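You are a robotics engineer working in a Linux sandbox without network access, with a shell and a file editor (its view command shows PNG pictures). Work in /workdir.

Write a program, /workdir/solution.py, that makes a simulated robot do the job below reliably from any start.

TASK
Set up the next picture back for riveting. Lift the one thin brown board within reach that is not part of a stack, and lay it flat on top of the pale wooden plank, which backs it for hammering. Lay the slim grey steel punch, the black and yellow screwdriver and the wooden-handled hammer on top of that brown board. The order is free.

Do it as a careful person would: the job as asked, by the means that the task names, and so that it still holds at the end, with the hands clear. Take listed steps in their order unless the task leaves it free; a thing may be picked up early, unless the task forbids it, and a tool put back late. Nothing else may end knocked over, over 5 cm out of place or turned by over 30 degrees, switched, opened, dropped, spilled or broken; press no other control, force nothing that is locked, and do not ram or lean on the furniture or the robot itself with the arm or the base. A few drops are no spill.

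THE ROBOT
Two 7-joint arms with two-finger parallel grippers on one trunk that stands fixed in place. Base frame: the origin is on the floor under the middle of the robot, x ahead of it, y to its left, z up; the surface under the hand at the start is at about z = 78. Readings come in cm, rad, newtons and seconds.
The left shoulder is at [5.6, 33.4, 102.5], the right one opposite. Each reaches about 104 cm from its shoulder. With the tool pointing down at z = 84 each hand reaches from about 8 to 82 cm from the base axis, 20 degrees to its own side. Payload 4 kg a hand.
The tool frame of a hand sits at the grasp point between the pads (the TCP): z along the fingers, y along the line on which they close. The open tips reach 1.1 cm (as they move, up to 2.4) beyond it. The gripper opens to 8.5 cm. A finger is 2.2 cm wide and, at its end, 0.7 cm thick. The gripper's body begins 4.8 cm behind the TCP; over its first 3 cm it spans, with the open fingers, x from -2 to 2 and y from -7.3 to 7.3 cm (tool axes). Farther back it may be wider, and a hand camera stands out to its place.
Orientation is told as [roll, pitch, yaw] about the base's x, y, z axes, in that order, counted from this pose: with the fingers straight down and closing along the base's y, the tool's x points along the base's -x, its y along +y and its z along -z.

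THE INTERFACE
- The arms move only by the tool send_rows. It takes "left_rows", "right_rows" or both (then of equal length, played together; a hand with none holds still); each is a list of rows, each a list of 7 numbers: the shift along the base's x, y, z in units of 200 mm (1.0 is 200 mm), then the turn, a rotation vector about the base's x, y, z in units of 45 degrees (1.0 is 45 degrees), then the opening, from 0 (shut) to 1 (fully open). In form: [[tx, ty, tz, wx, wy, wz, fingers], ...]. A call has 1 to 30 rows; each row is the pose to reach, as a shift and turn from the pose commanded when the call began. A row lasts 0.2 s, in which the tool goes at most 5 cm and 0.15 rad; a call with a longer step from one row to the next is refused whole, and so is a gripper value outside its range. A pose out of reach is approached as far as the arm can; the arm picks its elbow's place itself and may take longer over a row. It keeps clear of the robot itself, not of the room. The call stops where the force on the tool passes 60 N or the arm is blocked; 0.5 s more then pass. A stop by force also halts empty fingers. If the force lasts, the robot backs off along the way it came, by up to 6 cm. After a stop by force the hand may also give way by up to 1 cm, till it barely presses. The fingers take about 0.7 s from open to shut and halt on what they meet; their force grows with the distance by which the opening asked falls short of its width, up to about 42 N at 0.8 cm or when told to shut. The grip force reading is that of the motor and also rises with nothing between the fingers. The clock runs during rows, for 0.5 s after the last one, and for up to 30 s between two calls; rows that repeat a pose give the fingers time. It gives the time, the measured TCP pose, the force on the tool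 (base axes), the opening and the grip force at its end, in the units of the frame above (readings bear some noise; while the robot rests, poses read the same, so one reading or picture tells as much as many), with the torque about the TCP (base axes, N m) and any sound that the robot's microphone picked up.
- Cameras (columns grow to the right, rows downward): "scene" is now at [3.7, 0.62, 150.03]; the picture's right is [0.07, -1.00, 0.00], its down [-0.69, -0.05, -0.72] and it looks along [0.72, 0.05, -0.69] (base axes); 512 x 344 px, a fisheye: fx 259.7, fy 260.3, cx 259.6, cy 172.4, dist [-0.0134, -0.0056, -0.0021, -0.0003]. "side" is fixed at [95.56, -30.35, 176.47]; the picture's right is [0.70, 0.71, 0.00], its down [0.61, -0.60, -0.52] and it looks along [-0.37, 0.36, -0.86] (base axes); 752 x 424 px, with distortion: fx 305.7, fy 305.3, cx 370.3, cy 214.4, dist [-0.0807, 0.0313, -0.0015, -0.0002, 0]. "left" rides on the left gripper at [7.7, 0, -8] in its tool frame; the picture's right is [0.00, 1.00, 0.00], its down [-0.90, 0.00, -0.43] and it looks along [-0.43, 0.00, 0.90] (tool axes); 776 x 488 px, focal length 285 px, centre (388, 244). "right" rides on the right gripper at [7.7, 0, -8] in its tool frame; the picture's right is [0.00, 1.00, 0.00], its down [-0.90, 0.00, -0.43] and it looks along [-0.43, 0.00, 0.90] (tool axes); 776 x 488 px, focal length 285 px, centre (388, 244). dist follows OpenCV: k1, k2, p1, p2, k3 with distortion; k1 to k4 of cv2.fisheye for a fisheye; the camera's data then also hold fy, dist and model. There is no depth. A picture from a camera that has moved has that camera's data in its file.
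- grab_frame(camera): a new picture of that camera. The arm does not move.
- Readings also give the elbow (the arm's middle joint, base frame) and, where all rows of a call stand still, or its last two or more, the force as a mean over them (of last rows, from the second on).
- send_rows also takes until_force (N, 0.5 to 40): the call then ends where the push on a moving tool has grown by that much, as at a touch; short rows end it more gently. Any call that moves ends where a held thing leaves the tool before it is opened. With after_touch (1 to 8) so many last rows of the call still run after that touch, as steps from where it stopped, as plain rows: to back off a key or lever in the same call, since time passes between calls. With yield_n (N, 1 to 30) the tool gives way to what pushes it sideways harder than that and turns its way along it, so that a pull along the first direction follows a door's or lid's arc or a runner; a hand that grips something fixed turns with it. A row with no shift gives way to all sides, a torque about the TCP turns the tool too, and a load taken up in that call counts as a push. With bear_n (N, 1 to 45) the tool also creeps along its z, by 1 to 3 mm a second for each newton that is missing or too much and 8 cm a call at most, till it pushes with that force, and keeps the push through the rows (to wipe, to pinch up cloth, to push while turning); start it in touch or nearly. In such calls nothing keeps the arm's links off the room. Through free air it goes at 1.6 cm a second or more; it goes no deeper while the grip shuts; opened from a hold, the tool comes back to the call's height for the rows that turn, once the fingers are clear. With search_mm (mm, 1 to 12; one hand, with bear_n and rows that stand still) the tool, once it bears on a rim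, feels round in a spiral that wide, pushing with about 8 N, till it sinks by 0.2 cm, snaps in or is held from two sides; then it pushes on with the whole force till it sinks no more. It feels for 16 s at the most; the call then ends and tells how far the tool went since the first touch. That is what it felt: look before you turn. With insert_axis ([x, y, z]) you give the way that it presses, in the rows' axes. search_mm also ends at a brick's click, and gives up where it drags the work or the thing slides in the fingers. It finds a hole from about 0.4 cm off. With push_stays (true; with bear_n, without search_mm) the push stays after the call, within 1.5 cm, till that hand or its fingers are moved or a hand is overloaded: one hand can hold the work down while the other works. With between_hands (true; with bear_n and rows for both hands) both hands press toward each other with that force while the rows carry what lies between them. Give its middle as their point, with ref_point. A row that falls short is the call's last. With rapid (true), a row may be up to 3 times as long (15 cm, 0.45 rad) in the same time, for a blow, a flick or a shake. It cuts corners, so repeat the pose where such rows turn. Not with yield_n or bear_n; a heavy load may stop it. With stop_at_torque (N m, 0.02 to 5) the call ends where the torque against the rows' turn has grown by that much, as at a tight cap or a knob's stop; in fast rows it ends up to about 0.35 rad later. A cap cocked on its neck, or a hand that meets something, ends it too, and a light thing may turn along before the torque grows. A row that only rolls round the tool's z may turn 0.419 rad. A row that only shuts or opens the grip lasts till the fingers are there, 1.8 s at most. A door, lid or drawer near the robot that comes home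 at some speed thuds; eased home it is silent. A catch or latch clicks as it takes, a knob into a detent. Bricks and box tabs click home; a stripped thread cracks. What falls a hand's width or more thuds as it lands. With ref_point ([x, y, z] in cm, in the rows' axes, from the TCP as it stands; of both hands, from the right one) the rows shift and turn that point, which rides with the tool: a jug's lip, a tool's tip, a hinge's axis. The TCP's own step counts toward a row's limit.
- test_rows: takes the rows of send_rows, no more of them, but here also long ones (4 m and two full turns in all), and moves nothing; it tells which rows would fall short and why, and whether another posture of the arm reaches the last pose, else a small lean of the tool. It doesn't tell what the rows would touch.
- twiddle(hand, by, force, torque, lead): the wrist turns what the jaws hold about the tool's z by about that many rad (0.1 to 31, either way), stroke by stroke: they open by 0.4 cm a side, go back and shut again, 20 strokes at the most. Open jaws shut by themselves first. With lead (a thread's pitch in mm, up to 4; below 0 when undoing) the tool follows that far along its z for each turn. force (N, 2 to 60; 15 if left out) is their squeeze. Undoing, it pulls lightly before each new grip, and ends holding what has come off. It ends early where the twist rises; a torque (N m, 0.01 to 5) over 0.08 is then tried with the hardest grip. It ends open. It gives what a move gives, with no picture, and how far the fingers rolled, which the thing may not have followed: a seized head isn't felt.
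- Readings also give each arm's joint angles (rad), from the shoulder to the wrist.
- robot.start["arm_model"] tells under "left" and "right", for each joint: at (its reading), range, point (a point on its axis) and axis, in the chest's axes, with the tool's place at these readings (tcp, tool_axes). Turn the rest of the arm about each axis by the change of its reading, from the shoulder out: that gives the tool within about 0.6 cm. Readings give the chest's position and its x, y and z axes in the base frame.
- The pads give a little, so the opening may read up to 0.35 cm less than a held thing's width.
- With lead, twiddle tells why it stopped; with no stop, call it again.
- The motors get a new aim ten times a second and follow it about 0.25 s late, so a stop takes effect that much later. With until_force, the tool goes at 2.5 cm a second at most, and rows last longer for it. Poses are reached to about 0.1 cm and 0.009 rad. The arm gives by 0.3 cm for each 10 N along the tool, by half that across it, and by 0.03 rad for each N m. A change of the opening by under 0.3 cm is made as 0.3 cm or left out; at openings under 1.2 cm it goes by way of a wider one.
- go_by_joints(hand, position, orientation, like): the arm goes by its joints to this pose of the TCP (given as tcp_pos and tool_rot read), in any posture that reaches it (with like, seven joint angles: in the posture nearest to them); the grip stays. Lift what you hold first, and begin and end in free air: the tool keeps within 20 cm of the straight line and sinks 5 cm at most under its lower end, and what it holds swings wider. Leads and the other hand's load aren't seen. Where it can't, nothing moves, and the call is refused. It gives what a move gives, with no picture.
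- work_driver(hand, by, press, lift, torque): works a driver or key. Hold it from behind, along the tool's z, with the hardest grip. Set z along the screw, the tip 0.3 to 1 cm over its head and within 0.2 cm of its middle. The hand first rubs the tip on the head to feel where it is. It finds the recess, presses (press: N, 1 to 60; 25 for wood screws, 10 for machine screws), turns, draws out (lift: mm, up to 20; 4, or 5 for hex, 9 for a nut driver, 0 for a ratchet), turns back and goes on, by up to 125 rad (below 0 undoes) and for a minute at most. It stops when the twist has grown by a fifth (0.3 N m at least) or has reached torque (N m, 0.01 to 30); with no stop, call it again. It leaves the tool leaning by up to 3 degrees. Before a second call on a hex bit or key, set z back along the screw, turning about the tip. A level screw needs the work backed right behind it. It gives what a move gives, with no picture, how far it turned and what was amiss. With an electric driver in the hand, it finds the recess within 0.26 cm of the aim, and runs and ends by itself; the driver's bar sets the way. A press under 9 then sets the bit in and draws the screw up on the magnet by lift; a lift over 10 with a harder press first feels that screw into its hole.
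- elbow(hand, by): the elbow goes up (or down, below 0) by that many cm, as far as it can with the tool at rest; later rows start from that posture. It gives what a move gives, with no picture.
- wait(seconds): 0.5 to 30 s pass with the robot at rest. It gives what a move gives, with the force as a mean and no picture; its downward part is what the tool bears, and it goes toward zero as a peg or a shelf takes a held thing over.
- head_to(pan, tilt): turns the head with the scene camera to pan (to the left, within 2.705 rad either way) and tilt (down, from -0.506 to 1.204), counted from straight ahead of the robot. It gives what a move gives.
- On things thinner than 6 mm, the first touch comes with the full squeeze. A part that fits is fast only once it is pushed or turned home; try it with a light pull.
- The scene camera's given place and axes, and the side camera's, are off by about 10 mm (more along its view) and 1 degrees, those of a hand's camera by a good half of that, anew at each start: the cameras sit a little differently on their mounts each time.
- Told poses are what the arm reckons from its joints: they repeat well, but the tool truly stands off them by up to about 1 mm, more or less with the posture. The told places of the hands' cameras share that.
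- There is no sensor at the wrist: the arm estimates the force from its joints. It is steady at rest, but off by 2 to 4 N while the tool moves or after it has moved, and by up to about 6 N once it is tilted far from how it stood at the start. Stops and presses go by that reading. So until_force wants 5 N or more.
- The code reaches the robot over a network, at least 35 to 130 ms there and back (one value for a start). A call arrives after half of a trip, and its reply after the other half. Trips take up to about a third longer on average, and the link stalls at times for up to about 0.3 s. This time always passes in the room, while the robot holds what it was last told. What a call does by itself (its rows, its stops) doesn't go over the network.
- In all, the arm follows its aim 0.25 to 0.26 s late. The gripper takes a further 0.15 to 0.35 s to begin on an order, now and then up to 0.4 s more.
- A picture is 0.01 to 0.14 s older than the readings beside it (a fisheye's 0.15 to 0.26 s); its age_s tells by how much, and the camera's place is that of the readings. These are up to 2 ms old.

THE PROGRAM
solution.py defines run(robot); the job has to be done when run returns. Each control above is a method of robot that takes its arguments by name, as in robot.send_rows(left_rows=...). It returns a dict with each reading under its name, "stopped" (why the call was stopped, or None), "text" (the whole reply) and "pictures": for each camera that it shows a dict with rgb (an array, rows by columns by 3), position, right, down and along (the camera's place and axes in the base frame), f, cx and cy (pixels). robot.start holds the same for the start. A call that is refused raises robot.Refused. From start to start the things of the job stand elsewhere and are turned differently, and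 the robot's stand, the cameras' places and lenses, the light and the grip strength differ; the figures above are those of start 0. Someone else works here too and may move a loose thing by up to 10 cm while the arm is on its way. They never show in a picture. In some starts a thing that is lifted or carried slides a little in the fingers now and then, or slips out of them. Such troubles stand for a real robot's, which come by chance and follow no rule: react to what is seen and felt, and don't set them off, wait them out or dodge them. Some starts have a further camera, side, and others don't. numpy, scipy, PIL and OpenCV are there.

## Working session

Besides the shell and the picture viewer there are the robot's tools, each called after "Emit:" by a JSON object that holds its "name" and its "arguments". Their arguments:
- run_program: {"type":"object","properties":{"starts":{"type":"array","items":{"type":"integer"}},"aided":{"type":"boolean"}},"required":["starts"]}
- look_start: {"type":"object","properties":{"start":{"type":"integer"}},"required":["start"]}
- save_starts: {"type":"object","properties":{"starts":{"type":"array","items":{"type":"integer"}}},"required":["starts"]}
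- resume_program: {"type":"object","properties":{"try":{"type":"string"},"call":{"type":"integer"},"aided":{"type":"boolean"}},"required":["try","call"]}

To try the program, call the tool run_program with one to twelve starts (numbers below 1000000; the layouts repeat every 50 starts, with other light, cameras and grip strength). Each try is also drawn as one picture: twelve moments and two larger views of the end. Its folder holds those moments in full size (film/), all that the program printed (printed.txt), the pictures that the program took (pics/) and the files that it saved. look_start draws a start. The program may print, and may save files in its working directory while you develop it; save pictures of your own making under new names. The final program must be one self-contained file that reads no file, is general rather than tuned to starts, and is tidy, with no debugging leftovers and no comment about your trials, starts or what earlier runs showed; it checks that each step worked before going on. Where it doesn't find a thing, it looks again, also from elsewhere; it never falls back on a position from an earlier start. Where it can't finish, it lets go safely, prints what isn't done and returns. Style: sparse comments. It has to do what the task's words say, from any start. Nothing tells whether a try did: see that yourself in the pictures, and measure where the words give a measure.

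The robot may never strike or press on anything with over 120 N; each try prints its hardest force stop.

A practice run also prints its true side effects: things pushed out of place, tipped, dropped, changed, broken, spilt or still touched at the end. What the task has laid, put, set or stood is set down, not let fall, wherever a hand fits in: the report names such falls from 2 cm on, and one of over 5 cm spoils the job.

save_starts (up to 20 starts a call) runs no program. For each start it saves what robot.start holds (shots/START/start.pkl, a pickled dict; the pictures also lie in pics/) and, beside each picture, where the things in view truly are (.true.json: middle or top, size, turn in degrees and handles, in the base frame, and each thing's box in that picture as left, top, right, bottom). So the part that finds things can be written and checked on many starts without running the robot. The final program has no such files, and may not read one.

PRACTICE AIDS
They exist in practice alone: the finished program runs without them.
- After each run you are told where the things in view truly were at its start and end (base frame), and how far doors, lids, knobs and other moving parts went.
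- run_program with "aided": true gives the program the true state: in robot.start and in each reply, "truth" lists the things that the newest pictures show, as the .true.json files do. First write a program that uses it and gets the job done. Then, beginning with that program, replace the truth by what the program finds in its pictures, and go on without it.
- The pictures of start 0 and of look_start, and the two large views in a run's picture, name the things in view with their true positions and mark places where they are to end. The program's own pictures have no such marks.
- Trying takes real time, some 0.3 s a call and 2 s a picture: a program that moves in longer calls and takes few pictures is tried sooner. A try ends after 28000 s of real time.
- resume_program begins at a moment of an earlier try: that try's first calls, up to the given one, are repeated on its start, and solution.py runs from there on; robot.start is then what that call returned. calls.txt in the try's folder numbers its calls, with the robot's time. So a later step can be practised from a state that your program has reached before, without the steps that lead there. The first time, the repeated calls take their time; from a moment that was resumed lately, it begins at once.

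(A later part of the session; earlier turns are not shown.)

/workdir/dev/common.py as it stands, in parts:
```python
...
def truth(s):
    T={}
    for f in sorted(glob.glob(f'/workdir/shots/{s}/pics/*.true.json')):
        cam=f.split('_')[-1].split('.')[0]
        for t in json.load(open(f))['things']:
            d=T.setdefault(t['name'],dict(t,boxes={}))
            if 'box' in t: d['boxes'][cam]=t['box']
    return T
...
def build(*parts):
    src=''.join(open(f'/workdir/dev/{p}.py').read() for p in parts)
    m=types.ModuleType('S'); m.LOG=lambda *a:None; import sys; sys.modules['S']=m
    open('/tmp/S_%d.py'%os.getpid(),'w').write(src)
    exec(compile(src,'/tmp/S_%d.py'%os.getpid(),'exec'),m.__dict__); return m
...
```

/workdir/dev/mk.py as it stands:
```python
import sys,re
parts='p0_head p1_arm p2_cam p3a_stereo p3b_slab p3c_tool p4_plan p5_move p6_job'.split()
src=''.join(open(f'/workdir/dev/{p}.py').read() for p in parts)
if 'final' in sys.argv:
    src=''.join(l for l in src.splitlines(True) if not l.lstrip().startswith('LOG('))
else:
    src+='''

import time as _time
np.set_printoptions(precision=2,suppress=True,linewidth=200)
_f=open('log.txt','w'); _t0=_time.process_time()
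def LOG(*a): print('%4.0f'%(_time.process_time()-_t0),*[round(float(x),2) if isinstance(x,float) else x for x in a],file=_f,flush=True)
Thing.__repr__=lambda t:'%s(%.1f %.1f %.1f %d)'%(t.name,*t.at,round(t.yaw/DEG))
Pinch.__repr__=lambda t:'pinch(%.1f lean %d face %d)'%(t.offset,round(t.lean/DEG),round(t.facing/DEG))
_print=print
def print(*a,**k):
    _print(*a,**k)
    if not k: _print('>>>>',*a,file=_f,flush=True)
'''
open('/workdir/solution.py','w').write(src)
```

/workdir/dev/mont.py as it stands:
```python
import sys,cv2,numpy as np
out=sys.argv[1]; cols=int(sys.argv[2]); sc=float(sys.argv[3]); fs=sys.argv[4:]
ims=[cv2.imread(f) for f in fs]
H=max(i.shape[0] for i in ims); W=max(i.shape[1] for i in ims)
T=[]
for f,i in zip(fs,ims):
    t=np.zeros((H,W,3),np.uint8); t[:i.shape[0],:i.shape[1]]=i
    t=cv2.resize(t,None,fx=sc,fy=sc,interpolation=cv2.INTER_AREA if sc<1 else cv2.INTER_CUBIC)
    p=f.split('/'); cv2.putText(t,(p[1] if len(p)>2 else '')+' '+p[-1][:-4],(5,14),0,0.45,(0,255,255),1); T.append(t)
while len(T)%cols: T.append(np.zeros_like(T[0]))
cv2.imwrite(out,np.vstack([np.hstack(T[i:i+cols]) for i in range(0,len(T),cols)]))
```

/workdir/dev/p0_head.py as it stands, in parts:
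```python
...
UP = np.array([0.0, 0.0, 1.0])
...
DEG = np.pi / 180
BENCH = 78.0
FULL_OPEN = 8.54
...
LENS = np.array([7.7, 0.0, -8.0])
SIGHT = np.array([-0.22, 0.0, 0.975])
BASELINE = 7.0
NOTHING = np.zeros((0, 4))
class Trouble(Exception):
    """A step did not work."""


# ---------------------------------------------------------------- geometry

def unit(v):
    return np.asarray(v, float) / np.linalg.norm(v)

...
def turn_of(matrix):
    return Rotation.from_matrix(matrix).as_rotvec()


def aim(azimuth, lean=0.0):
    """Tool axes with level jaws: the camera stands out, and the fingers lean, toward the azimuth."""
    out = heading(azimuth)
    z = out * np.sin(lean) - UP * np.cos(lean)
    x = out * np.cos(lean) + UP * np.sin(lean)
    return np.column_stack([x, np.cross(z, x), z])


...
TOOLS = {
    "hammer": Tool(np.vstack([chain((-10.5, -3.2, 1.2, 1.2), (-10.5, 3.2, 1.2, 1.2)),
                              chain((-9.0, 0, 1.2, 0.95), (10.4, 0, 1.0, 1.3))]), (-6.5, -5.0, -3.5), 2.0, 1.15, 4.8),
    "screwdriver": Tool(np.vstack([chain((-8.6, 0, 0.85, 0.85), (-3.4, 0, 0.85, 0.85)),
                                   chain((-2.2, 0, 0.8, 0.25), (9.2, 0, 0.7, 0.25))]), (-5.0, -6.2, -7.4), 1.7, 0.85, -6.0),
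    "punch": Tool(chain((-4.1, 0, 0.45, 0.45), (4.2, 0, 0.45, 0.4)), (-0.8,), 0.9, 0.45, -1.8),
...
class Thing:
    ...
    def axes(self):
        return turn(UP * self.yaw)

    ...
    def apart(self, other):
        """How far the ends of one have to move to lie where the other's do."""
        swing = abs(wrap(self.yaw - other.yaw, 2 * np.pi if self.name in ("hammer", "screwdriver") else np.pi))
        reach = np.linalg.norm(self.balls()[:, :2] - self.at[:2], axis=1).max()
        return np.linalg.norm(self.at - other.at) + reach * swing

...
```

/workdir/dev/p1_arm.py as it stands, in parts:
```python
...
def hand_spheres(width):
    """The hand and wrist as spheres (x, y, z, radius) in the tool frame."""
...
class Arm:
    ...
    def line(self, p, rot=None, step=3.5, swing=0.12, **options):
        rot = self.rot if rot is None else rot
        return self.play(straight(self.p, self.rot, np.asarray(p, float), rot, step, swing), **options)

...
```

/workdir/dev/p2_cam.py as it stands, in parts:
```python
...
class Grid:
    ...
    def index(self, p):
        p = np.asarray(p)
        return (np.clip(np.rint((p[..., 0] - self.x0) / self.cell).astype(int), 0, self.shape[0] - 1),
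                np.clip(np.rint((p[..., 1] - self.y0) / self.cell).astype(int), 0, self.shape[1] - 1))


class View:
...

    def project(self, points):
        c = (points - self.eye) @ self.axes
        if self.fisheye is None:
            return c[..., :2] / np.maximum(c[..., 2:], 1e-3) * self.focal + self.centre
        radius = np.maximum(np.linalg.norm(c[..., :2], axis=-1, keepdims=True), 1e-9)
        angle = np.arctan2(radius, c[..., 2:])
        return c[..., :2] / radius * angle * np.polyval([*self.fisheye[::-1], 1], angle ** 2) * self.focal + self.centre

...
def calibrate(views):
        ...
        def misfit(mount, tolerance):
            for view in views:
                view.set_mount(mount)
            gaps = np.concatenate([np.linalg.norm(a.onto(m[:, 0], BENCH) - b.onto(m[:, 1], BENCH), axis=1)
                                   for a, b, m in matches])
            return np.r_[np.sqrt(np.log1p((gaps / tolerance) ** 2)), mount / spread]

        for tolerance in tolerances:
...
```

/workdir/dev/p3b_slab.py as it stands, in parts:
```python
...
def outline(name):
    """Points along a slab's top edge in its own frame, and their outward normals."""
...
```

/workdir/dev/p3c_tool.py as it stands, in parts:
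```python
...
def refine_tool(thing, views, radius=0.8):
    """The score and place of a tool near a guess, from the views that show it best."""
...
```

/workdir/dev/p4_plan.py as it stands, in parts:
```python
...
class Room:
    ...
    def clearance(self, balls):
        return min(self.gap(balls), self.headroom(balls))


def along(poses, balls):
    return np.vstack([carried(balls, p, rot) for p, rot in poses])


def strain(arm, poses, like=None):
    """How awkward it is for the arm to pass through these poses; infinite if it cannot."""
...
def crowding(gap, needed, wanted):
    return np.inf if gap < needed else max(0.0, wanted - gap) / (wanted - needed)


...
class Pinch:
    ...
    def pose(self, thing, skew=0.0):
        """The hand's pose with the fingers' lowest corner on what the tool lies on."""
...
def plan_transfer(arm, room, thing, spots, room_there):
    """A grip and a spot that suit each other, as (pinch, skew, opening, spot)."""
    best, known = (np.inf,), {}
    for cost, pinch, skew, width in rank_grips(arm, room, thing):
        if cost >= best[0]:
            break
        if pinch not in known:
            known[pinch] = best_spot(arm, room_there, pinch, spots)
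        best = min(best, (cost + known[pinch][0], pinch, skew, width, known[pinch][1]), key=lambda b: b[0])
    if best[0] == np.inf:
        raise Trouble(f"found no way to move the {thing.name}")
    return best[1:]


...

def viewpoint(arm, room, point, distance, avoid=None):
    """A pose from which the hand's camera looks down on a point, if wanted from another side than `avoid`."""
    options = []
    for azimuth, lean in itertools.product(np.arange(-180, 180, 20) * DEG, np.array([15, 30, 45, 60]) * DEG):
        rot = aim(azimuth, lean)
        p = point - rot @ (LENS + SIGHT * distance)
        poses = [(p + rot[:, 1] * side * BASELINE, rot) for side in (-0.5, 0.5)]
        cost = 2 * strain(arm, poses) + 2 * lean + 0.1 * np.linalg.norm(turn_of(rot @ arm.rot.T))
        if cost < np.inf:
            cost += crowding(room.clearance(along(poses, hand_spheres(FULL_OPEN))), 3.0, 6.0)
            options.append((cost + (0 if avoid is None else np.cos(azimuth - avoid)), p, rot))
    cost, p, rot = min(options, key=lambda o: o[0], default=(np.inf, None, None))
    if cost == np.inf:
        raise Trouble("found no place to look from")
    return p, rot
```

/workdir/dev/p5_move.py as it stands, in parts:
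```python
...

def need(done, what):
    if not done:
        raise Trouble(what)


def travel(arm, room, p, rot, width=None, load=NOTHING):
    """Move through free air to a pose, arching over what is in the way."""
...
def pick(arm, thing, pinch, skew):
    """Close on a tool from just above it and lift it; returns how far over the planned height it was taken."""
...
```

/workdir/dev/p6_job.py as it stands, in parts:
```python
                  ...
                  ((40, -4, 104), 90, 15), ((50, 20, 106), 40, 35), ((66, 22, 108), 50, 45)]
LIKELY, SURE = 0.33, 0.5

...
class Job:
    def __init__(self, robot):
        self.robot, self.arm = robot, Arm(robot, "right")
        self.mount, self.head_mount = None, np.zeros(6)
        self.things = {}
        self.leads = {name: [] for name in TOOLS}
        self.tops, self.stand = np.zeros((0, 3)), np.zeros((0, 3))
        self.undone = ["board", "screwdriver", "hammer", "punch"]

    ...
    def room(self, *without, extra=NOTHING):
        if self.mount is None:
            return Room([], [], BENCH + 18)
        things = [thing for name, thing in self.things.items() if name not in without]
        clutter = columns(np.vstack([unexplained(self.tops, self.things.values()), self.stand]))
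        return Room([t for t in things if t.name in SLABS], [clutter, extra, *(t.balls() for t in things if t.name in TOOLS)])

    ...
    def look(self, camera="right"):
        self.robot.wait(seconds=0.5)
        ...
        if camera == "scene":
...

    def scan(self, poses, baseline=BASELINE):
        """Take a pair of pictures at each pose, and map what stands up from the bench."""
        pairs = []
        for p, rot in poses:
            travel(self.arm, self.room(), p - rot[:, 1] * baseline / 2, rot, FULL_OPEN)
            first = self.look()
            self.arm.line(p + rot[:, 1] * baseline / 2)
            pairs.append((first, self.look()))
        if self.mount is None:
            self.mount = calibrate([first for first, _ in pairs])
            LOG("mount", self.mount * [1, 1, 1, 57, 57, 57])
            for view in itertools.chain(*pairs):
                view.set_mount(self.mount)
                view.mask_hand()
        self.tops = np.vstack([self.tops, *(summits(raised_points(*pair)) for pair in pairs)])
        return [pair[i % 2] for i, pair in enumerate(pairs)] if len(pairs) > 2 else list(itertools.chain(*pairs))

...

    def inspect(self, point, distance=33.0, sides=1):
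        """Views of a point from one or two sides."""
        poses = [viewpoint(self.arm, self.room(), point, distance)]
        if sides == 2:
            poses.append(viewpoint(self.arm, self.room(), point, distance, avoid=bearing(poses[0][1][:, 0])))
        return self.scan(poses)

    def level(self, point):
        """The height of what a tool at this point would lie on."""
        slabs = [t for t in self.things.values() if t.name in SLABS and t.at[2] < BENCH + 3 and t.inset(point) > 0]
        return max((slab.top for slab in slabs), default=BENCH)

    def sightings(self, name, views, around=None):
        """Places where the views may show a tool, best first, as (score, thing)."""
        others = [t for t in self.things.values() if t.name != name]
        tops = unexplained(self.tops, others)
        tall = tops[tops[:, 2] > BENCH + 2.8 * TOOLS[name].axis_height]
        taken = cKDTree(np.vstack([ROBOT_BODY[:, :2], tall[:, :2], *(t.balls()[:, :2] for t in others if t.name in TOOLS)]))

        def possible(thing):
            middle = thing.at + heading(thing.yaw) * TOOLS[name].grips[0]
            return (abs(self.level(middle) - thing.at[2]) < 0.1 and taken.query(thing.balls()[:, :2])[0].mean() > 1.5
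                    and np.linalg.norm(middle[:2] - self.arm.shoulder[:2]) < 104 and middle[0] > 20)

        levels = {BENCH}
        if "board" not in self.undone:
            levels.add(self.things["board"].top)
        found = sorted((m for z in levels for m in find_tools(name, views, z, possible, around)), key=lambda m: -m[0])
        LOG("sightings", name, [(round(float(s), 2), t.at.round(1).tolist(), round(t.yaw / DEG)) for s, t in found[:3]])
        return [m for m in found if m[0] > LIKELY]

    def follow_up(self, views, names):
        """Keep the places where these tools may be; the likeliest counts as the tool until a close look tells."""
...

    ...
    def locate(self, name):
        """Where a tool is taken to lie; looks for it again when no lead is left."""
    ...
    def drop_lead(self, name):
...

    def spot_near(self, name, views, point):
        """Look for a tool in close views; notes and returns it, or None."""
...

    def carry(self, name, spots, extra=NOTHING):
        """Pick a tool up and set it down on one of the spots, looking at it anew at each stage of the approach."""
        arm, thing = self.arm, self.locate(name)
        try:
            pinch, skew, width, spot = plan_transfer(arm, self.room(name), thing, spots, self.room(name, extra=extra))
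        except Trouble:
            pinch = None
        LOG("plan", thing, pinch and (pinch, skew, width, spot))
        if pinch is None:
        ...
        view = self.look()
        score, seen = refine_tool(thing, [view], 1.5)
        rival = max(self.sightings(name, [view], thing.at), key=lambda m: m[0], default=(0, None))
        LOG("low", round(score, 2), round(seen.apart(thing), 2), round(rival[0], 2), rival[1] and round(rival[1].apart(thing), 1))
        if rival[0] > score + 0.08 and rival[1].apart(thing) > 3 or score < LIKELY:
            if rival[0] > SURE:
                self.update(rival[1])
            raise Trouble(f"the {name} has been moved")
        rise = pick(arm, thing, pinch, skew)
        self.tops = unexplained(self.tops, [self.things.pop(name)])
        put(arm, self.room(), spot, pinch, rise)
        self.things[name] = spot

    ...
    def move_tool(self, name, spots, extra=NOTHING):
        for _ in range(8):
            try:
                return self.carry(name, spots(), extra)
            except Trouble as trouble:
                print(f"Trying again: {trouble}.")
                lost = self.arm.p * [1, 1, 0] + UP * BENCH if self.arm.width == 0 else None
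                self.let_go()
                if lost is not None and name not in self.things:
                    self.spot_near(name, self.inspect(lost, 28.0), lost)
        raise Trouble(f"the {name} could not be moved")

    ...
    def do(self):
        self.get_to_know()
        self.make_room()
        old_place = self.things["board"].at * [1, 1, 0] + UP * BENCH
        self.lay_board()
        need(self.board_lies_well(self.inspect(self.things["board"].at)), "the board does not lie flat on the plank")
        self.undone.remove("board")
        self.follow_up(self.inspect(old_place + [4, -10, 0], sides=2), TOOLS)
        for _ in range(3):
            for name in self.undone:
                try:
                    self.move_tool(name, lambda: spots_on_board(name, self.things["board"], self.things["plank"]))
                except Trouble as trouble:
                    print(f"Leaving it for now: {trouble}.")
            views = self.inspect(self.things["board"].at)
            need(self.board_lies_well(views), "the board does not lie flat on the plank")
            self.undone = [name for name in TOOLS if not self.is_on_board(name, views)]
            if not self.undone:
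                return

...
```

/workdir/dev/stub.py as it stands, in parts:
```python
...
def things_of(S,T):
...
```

```bash
cd /workdir/runs && cut -c1-200 010_start2/log.txt | grep -v "travel True" | awk '!s[substr($0,6)]++' | head -80; echo; cut -c1-200 010_start4/log.txt | grep -v "travel True" | awk '!s[substr($0,6)]++' | head -70
```

```text
   7 mount [-0.17 -0.08  0.64 -0.42 -0.05 -0.83]
   8 slab plank 1.7039472 plank(48.8 28.6 78.0 72) 1.0
   8 slab board 1.7254583 board(77.1 23.0 87.2 90) 1.0
  10 sightings hammer [(0.7, [74.1, -13.2, 78.0], 232), (0.51, [73.4, -13.9, 78.0], 52), (0.04, [62.3, 14.1, 78.0], 186)]
  12 sightings screwdriver [(0.73, [97.0, -12.0, 78.0], 99), (0.53, [99.6, -45.1, 78.0], 146), (0.46, [84.1, -10.3, 78.0], 312)]
  17 sightings punch [(0.73, [60.4, -37.0, 78.0], 135), (0.54, [46.8, -49.9, 78.0], 172), (0.53, [65.7, -23.3, 78.0], 189)]
  18 board costs 1.11 2.94
  19 laying -10.0 board(48.8 28.6 79.2 80) [0.  0.  1.2]
  19 head [-0.47 -0.19  0.33 -1.33  0.31 -0.13] 0.06 1.0
  19 holds board 0.29 [-2.2 -1.   3.5] [-0.54 -0.37 -0.69]
  19 holds board 0.32 [-1.6  0.   0.5] [-1.04 -0.49 -0.57]
  19 holds board 0.32 [-1.2 -1.4  1. ] [-1.12 -0.19 -0.46]
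  19 plank again 1.06 0.64
  19 held [-0.22  0.53 -0.29] 0.6 0.98 1.22
  19 holds board 0.29 [-1.8  0.3  2.3] [-0.84 -0.08 -0.44]
  19 laid [-0.24  0.44  0.05] -0.08 0.77 0.15
  22 sightings hammer [(0.54, [74.2, -13.4, 78.0], 234), (0.5, [73.9, -13.0, 78.0], 228), (0.48, [75.1, -13.8, 78.0], 240)]
  23 sightings screwdriver [(0.72, [96.9, -12.0, 78.0], 99), (0.55, [98.5, -12.2, 78.0], 82), (0.45, [86.3, 27.8, 78.0], 122)]
  28 sightings punch [(0.69, [90.2, 21.4, 78.0], 262), (0.69, [90.4, 23.6, 78.0], 87), (0.64, [59.1, 20.8, 78.0], 90)]
  28 plan screwdriver(97.0 -12.0 78.0 99) (pinch(-5.0 lean 58 face 180), 0.9773843811168246, 8.54, screwdriver(54.4 27.6 79.5 260))
>>>> Trying again: a pose is out of reach.
>>>> Leaving it for now: the screwdriver could not be moved.
  29 plan hammer(74.1 -13.2 78.0 232) (pinch(-6.5 lean 24 face 180), 0.0, 5.8, hammer(43.8 29.5 79.5 260))
  30 sightings hammer [(0.58, [74.5, -12.8, 78.0], 231), (0.5, [73.1, -14.7, 78.0], 51), (0.49, [73.8, -13.7, 78.0], 51)]
  30 plan hammer(74.5 -12.8 78.0 231) (pinch(-6.5 lean 24 face 180), 0.0, 5.8, hammer(43.8 29.5 79.5 260))
  31 sightings hammer [(0.51, [73.9, -13.4, 78.0], 231), (0.5, [73.9, -13.0, 78.0], 228), (0.47, [74.0, -16.6, 78.0], 250)]
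  31 low 0.5 0.9 0.51 0.8
  31 touch [78.11 -8.44 80.21] [-0.2 -0.4  2.5] stopped in row 13 (right hand): the force on the tool changed by as much as was asked; the commanded pose now lies on the row's line, as far along as th
  31 rise 0.12
  31 holds hammer 2.04 [-1.6 -0.8  0.1] [ 0.   -0.32  0.01]
  31 holds hammer 2.04 [-1.6  0.7 -1.9] [-0.29 -0.18 -0.02]
  31 touch [44.85 35.19 82.65] [-2.2  0.6  4.1] None
  31 holds hammer 1.99 [-2.2  0.6  4.1] [0.04 0.06 0.  ]
  31 plan punch(60.4 -37.0 78.0 135) (pinch(-0.8 lean 12 face 180), 0.0, 4.7, punch(49.6 24.4 79.5 260))
  32 sightings punch [(0.75, [60.2, -37.0, 78.0], 135), (0.67, [61.0, -37.8, 78.0], 312), (0.58, [51.2, -50.3, 78.0], 6)]
  32 plan punch(60.2 -37.0 78.0 135) (pinch(-0.8 lean 12 face 180), 0.0, 4.7, punch(49.6 24.4 79.5 260))
  32 sightings punch [(0.71, [60.4, -37.2, 78.0], 138), (0.67, [51.4, -50.3, 78.0], 6), (0.5, [59.3, -36.3, 78.0], 284)]
  32 low 0.7 0.62 0.71 0.6
  32 touch [ 60.5  -37.29  80.33] [-0.3  0.5  3.1] stopped in row 12 (right hand): the force on the tool changed by as much as was asked; the commanded pose now lies on the row's line, as far along as
  32 rise 0.13
  32 holds punch 0.92 [-0.6  0.9 -0.3] [-0.41 -0.12  0.23]
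  32 holds punch 0.92 [-1.4  0.5 -1. ] [-0.22 -0.29  0.33]
  33 touch [49.68 24.89 82.31] [-1.7 -0.5  0.8] None
  33 holds punch 0.92 [-1.7 -0.5  0.8] [-0.12 -0.29  0.16]
  33 laid [0.02 0.03 0.07] -0.04 0.7 0.01
  33 sightings hammer [(0.8, [43.8, 29.0, 79.5], 261), (0.71, [43.0, 29.5, 79.5], 249), (0.52, [33.9, 24.4, 79.5], 228)]
  34 sightings screwdriver [(0.48, [44.1, 36.5, 79.5], 298), (0.42, [50.1, 38.5, 79.5], 356), (0.41, [35.6, 28.5, 78.0], 61)]
  35 sightings punch [(0.76, [49.7, 24.8, 79.5], 260), (0.54, [49.5, 23.5, 79.5], 264), (0.53, [58.6, 15.0, 78.0], 88)]
  36 laid [ 0.   -0.04  0.08] 0.02 0.71 0.06
  37 sightings hammer [(0.8, [43.8, 29.0, 79.5], 262), (0.72, [43.0, 29.5, 79.5], 249), (0.51, [36.3, 32.4, 79.5], 237)]
  37 sightings screwdriver [(0.48, [44.1, 36.5, 79.5], 298), (0.43, [35.6, 28.1, 78.0], 61), (0.42, [49.1, 20.0, 79.5], 262)]
  39 sightings punch [(0.76, [49.7, 24.8, 79.5], 260), (0.54, [49.5, 23.5, 79.5], 264), (0.52, [58.7, 15.5, 78.0], 88)]
  40 laid [-0.01  0.01  0.06] -0.02 0.7 0.1
  40 sightings hammer [(0.8, [43.8, 29.0, 79.5], 261), (0.71, [43.0, 29.5, 79.5], 249), (0.51, [36.3, 32.5, 79.5], 237)]
  41 sightings screwdriver [(0.48, [44.2, 36.4, 79.5], 298), (0.48, [44.3, 36.4, 79.5], 300), (0.43, [35.6, 28.4, 78.0], 61)]
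  42 sightings punch [(0.75, [49.7, 24.8, 79.5], 260), (0.64, [49.5, 23.7, 79.5], 258), (0.54, [58.6, 15.2, 78.0], 88)]
>>>> Not done: screwdriver.

   7 mount [-0.19  1.02 -0.39 -0.44 -0.07 -0.72]
   8 slab plank 1.7824788 plank(42.0 14.5 78.0 98) 1.0
   8 slab board 1.746662 board(72.1 18.0 87.3 90) 1.0
  10 sightings hammer [(0.69, [63.1, -21.7, 78.0], 158), (0.57, [61.6, -21.2, 78.0], 156), (0.37, [53.1, -9.2, 78.0], 86)]
  13 sightings screwdriver [(0.71, [99.6, -4.9, 78.0], 10), (0.5, [66.4, -57.6, 78.0], 38), (0.5, [66.7, 51.6, 78.0], 24)]
  17 sightings punch [(0.62, [47.4, -51.1, 78.0], 207), (0.5, [94.0, 16.2, 78.0], 348), (0.48, [74.3, -23.1, 78.0], 276)]
  18 board costs 0.16 0.16
  18 laying -10.0 board(42.0 14.5 79.2 98) [0.  0.  1.2]
  18 head [ 0.12 -1.39 -0.48 -0.03  0.49 -0.05] 0.15 0.99
  18 holds board 0.29 [0.1 0.3 2.8] [-0.48 -0.36  0.28]
  18 holds board 0.32 [-0.4  2.9 -2.6] [-0.68 -0.43  0.04]
  18 holds board 0.32 [ 2.1  1.9 -1. ] [-0.69 -0.49  0.62]
  18 plank again 0.16 0.79
  18 held [ 0.03 -0.01 -0.  ] 0.03 0.99 0.93
  18 holds board 0.29 [ 2.1 -0.4  1.1] [-0.98 -0.46  0.67]
  18 laid [-0.06  0.17  0.06] -0.67 1.0 0.24
  21 sightings hammer [(0.52, [62.9, -21.0, 78.0], 156), (0.44, [46.6, 2.4, 79.5], 198), (0.44, [46.0, 3.8, 79.5], 186)]
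  22 sightings screwdriver [(0.76, [99.7, -4.8, 78.0], 10), (0.47, [52.7, -3.7, 78.0], 148), (0.39, [52.1, 1.4, 78.0], 184)]
  27 sightings punch [(0.68, [85.1, 16.3, 78.0], 264), (0.67, [85.4, 18.7, 78.0], 87), (0.57, [74.1, -22.2, 78.0], 272)]
  27 plan screwdriver(99.7 -4.8 78.0 10) (pinch(-5.0 lean 45 face 0), 0.0, 5.5, screwdriver(47.9 15.2 79.5 97))
  28 sightings screwdriver [(0.59, [99.4, -5.0, 78.0], 10), (0.49, [87.1, -8.4, 78.0], 201), (0.48, [86.5, -6.1, 78.0], 178)]
  28 plan screwdriver(99.4 -5.0 78.0 10) (pinch(-5.0 lean 45 face 0), 0.0, 5.5, screwdriver(47.9 15.2 79.5 97))
  29 sightings screwdriver [(0.57, [99.4, -5.0, 78.0], 10), (0.46, [88.2, -1.7, 78.0], 144), (0.46, [87.7, -2.7, 78.0], 154)]
  29 low 0.57 0.0 0.57 0.0
  29 touch [93.66 -6.03 80.22] [-1.3  1.   5.8] None
  29 rise 0.15
  29 holds screwdriver 1.68 [0.6 2.  0.3] [-0.36  0.18 -0.08]
  29 holds screwdriver 1.68 [-0.3 -0.8 -2.2] [ 0.03 -0.04  0.23]
  29 touch [48.69  9.3  82.22] [ 0.4 -0.5  2.5] None
  29 holds screwdriver 1.68 [ 0.4 -0.5  2.5] [-0.26 -0.25  0.39]
  29 plan hammer(63.1 -21.7 78.0 158) (pinch(-6.5 lean 0 face 180), 0.0, 5.8, hammer(37.2 13.9 79.5 97))
  30 sightings hammer [(0.74, [62.5, -21.4, 78.0], 156), (0.7, [63.0, -21.7, 78.0], 158), (0.51, [59.6, -20.1, 78.0], 336)]
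  31 plan hammer(62.5 -21.4 78.0 156) (pinch(-6.5 lean 0 face 180), 0.0, 5.8, hammer(37.2 13.9 79.5 97))
  31 sightings hammer [(0.56, [62.7, -21.6, 78.0], 160), (0.55, [63.0, -21.1, 78.0], 156), (0.47, [60.3, -20.7, 78.0], 339)]
  31 low 0.56 1.19 0.56 1.2
  31 touch [ 68.43 -24.05  79.99] [-0.9  1.1  2.3] stopped in row 13 (right hand): the force on the tool changed by as much as was asked; the commanded pose now lies on the row's line, as far along as
  31 rise 0.18
  31 holds hammer 2.08 [-0.8 -0.1 -0.2] [-0.01 -0.19 -0.11]
  31 holds hammer 2.08 [-1.4  1.5 -2.3] [-0.27 -0.32  0.05]
  31 touch [37.92  7.47 82.13] [ 0.   0.3 -0.9] None
  31 holds hammer 2.08 [ 0.   0.3 -0.9] [-0.14 -0.02  0.08]
  31 plan punch(85.1 16.3 78.0 264) None
>>>> Trying again: found no place to look from.
>>>> Leaving it for now: the punch could not be moved.
  32 laid [0.01 0.01 0.07] 0.0 0.89 0.22
  32 sightings hammer [(0.82, [37.4, 13.4, 79.5], 98), (0.73, [36.5, 12.8, 79.5], 108), (0.7, [35.1, 13.4, 79.5], 104)]
  33 sightings screwdriver [(0.75, [48.0, 15.0, 79.5], 98), (0.43, [33.8, 2.4, 79.5], 195), (0.42, [55.0, 5.5, 78.0], 99)]
  34 sightings punch [(0.47, [53.6, 21.0, 78.0], 270), (0.45, [49.5, 7.2, 79.5], 274), (0.43, [53.7, 18.4, 78.0], 272)]
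  35 laid [ 0.01 -0.01  0.08] 0.01 0.88 0.21
  35 sightings hammer [(0.82, [37.5, 13.4, 79.5], 98), (0.73, [36.5, 12.8, 79.5], 108), (0.7, [35.1, 13.4, 79.5], 104)]
  36 sightings screwdriver [(0.76, [47.9, 15.0, 79.5], 99), (0.43, [33.8, 2.4, 79.5], 195), (0.42, [55.1, 5.5, 78.0], 98)]
  37 sightings punch [(0.46, [53.6, 21.0, 78.0], 270), (0.42, [26.9, 8.5, 78.0], 249), (0.36, [49.5, 6.4, 79.5], 270)]
  38 laid [ 0.   -0.01  0.09] -0.0 0.89 0.31
  38 sightings hammer [(0.82, [37.5, 13.4, 79.5], 98), (0.73, [36.4, 13.1, 79.5], 108), (0.7, [35.1, 13.4, 79.5], 104)]
  39 sightings screwdriver [(0.76, [48.0, 15.3, 79.5], 99), (0.43, [33.8, 2.4, 79.5], 195), (0.42, [55.0, 5.7, 78.0], 98)]
  40 sightings punch [(0.46, [53.6, 21.0, 78.0], 272), (0.46, [49.5, 7.2, 79.5], 274), (0.41, [26.9, 8.3, 78.0], 249)]
>>>> Not done: punch.
```

```bash
cd /workdir/dev && R=/workdir/runs; ls $R/010_start2/pics/*_right.png | sed -n '21,36p' | xargs -n1 basename | tr '\n' ' '; python mont.py a.png 3 0.62 $(ls $R/010_start2/pics/*_right.png | sed -n '20p;21p;23p;25p;27p;29p;30p;32p;33p')
```

```text
104_right.png 107_right.png 111_right.png 114_right.png 120_right.png 123_right.png 138_right.png 141_right.png 146_right.png 168_right.png 171_right.png 175_right.png 197_right.png 200_right.png 212_right.png 215_right.png 
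```

View /workdir/dev/a.png

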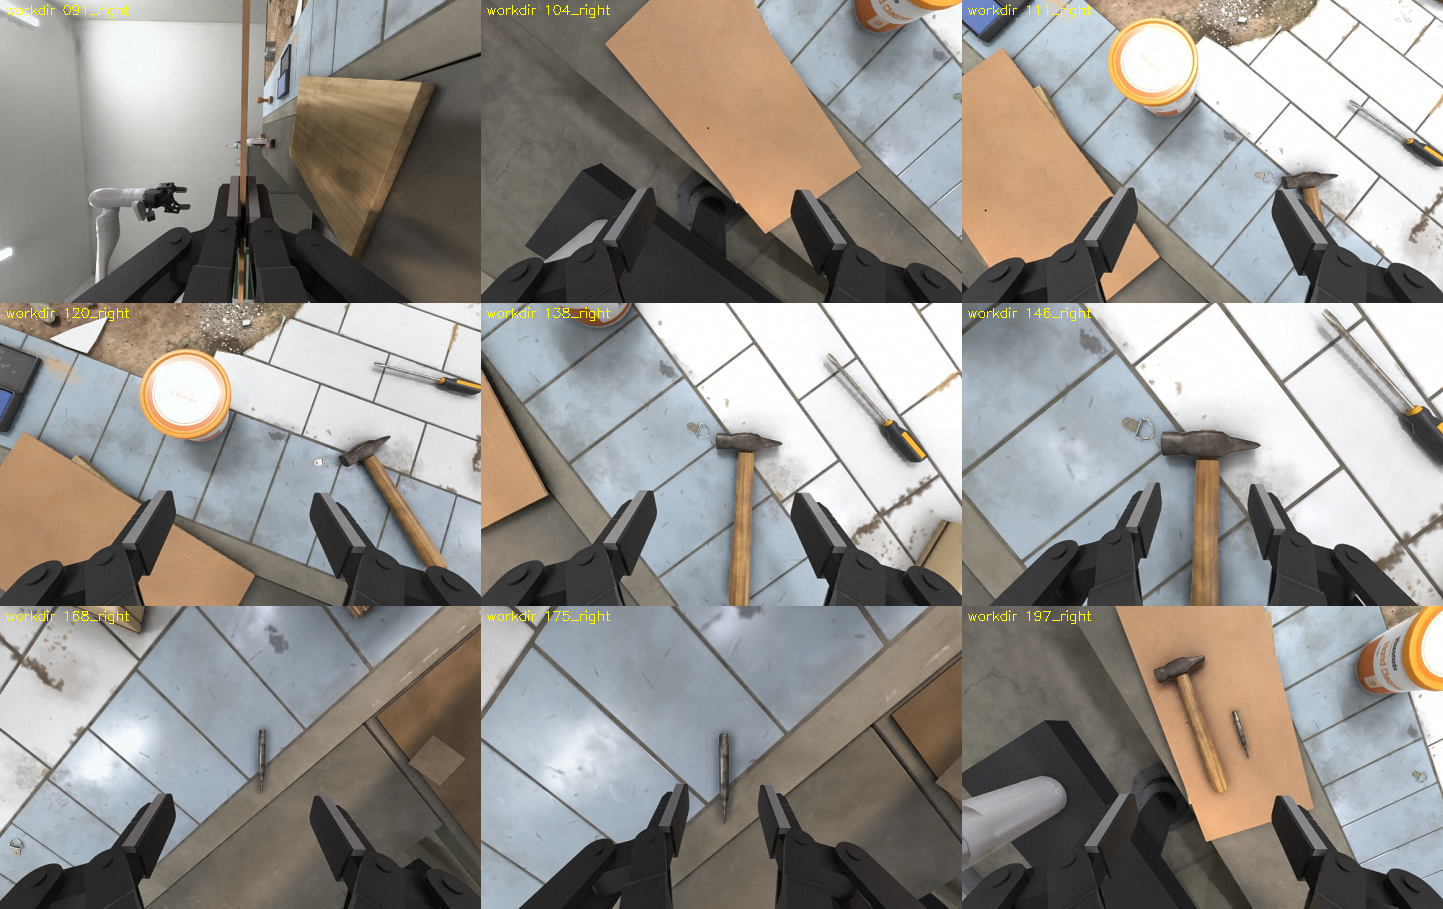

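```bash
cd /workdir/dev && cat > dbg.py <<'EOF'
from common import *
import stub
S=build('p0_head','p1_arm'); D=S.DEG
print({k:(v['centre'],v['size']) for k,v in truth(2).items()})
for s in range(40):
    T=stub.things_of(S,truth(s)); h=T['board'].at*[1,1,0]+[-0.5,-22.9,78]; o=[]
    for n in S.TOOLS:
        if n in T:
            l=(h-T[n].at)@T[n].axes; 
            if abs(l[0]-S.TOOLS[n].grips[0])<8 and abs(l[1])<9: o.append((n,l[:2]))
    if o: print(s,o)
EOF
python dbg.py
```

```text
{'work board': ([77.0, 23.0, 87.4], [45.0, 22.2, 0.3]), 'scrap plank': ([48.7, 28.6, 78.6], [30.0, 20.0, 1.2]), 'nail punch': ([60.1, -37.0, 78.5], [9.0, 0.9, 0.9]), 'screwdriver': ([97.1, -11.7, 78.9], [18.8, 1.7, 1.7]), 'hammer': ([74.4, -13.5, 79.2], [23.4, 8.4, 2.4]), 'hand cleaner tub': ([77.0, 23.0, 82.5], [11.0, 11.0, 8.9])}
2 [('hammer', array([-11.89,  -6.93]))]
27 [('screwdriver', array([-1.85,  6.36]))]
28 [('hammer', array([-12.36,  -8.8 ]))]
33 [('hammer', array([-13.67,   5.81]))]
34 [('hammer', array([-11.08,  -7.92]))]
```

```bash
cd /workdir/dev && python - <<'EOF'
s=open('p2_cam.py').read()
s=s.replace('''    def project(self, points):''','''    def hide_columns(self, tops):
        """Mask what stands between the camera and the bench."""
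        tops = tops[(tops - self.eye) @ self.axes[:, 2] > 4]
        widths = 1.5 * self.focal[0] / ((tops - self.eye) @ self.axes[:, 2])
        ends = [np.clip(self.project(p), -3000, 3000).astype(int).tolist() for p in (tops, tops * [1, 1, 0] + UP * (BENCH + 2))]
        for top, foot, width in zip(*ends, widths):
            cv2.line(self.clear, top, foot, 0, int(width) + 1)

    def hide_slab(self, slab):
        points = slab.at + outline(slab.name)[0] @ slab.axes.T
        pixels = self.project(points[(points - self.eye) @ self.axes[:, 2] > 3])
        if len(pixels):
            cv2.fillConvexPoly(self.clear, cv2.convexHull(np.clip(pixels, -3000, 3000).astype(np.int32)), 0)

    def project(self, points):''')
open('p2_cam.py','w').write(s)

s=open('p4_plan.py').read()
a=s.index('def viewpoint(')
s=s[:a]+'''def viewpoint(arm, room, point, distance, azimuth_cost):
    """A pose from which the hand's camera looks down on a point."""
    options = []
    for azimuth, lean, extra in itertools.product(np.arange(-180, 180, 15) * DEG, np.array([15, 30, 45, 60]) * DEG, (0, 8)):
        rot = aim(azimuth, lean)
        p = point - rot @ (LENS + SIGHT * (distance + extra))
        poses = [(p + rot[:, 1] * side * BASELINE, rot) for side in (-0.5, 0.5)]
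        cost = (2 * strain(arm, poses) + 2 * lean + 0.1 * extra + azimuth_cost(azimuth)
                + 0.1 * np.linalg.norm(turn_of(rot @ arm.rot.T)))
        if cost < np.inf:
            options.append((cost + crowding(room.clearance(along(poses, hand_spheres(FULL_OPEN))), 3.0, 6.0), p, rot))
    cost, p, rot = min(options, key=lambda o: o[0], default=(np.inf, None, None))
    need(cost < np.inf, "found no place to look from")
    return p, rot
'''
s=s.replace('''    if best[0] == np.inf:
        raise Trouble(f"found no way to move the {thing.name}")
''','''    need(best[0] < np.inf, f"found no way to move the {thing.name}")
''')
open('p4_plan.py','w').write(s)
s=open('p5_move.py').read()
s=s.replace('''def need(done, what):
    if not done:
        raise Trouble(what)


''','')
open('p5_move.py','w').write(s)
s=open('p0_head.py').read()
s=s.replace('''    """A step did not work."""
''','''    """A step did not work."""


def need(done, what):
    if not done:
        raise Trouble(what)
''')
open('p0_head.py','w').write(s)

s=open('p6_job.py').read()
s=s.replace('def scan(self, poses, baseline=BASELINE):','def scan(self, poses):').replace('baseline / 2','BASELINE / 2')
a=s.index('    def inspect('); b=s.index('    def level(')
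s=s[:a]+'''    def inspect(self, point, distance, azimuth_cost=lambda azimuth: 0):
        return self.scan([viewpoint(self.arm, self.room(), point, distance, azimuth_cost)])

    def inspect_board(self):
        board = self.things["board"]
        return self.inspect(board.at, 32.0, lambda azimuth: 2 * abs(np.cos(azimuth - board.yaw)))

'''+s[b:]
s=s.replace('''        tall = tops[tops[:, 2] > BENCH + 2.8 * TOOLS[name].axis_height]
''','''        for view in views:
            view.hide_columns(np.vstack([tops[tops[:, 2] > BENCH + 3.5], self.stand]))
            if "board" in self.undone:
                view.hide_slab(self.things["board"])
        tall = tops[tops[:, 2] > BENCH + 2.8 * TOOLS[name].axis_height]
''')
a=s.index('    def carry('); b=s.index('        rise = pick(')
s=s[:a]+'''    def confirm(self, name):
        """Take a close look at the likeliest place of a tool, and return the tool as it lies there."""
        lead = self.locate(name)
        try:
            thing = self.spot_near(name, self.inspect(lead.at, 27.0), lead.at)
            need(thing, f"the {name} is not where it seemed to be")
        except Trouble:
            self.drop_lead(name)
            raise
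        if np.linalg.norm(thing.at - lead.at) > 6:
            thing = self.spot_near(name, self.inspect(thing.at, 27.0), thing.at) or thing
        return thing

    def carry(self, name, spots, extra=NOTHING):
        """Pick a tool up and set it down on one of the spots."""
        arm, thing = self.arm, self.confirm(name)
        pinch, skew, width, spot = plan_transfer(arm, self.room(name), thing, spots(), self.room(name, extra=extra))
        LOG("plan", thing, (pinch, round(skew / DEG), width, spot))
        p, rot = pinch.pose(thing, skew)
        travel(arm, self.room(), p + UP * 12, rot, width)
        need(arm.line(p + UP * 4.5, step=2.5), f"the hand did not get down to the {name}")
        score, seen = refine_tool(thing, [self.look()], 1.5)
        LOG("low", round(score, 2), round(seen.apart(thing), 2))
        doubted, self.doubted = self.doubted, thing
        need(score > 0.4 or doubted and doubted.apart(thing) < 1.5, f"the {name} is no longer between the fingers")
'''+s[b:]
s=s.replace("return self.carry(name, spots(), extra)","return self.carry(name, spots, extra)")
s=s.replace('''        self.leads = {name''','''        self.doubted = None
        self.leads = {name''')
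s=s.replace("self.inspect(self.things[\"board\"].at)","self.inspect_board()")
s=s.replace('''        self.follow_up(self.inspect(old_place + [4, -10, 0], sides=2), TOOLS)
''','''        unsure = [name for name in TOOLS if name not in self.things]
        if unsure:
            self.follow_up([self.inspect(old_place + offset, 32.0)[0] for offset in ([-2, -12, 0], [12, -10, 0])], unsure)
''')
s=s.replace("LIKELY, SURE = 0.33, 0.5","LIKELY, SURE = 0.33, 0.53")
open('p6_job.py','w').write(s)
EOF
python mk.py
cat > lg.sh <<'EOF'
#!/bin/bash
# usage: lg.sh run start [pattern]
grep -v "travel True" /workdir/runs/$1_start$2/log.txt | grep -E "${3:-.}" | cut -c1-${4:-170}
EOF
chmod +x lg.sh
```

```text
(no output)
```

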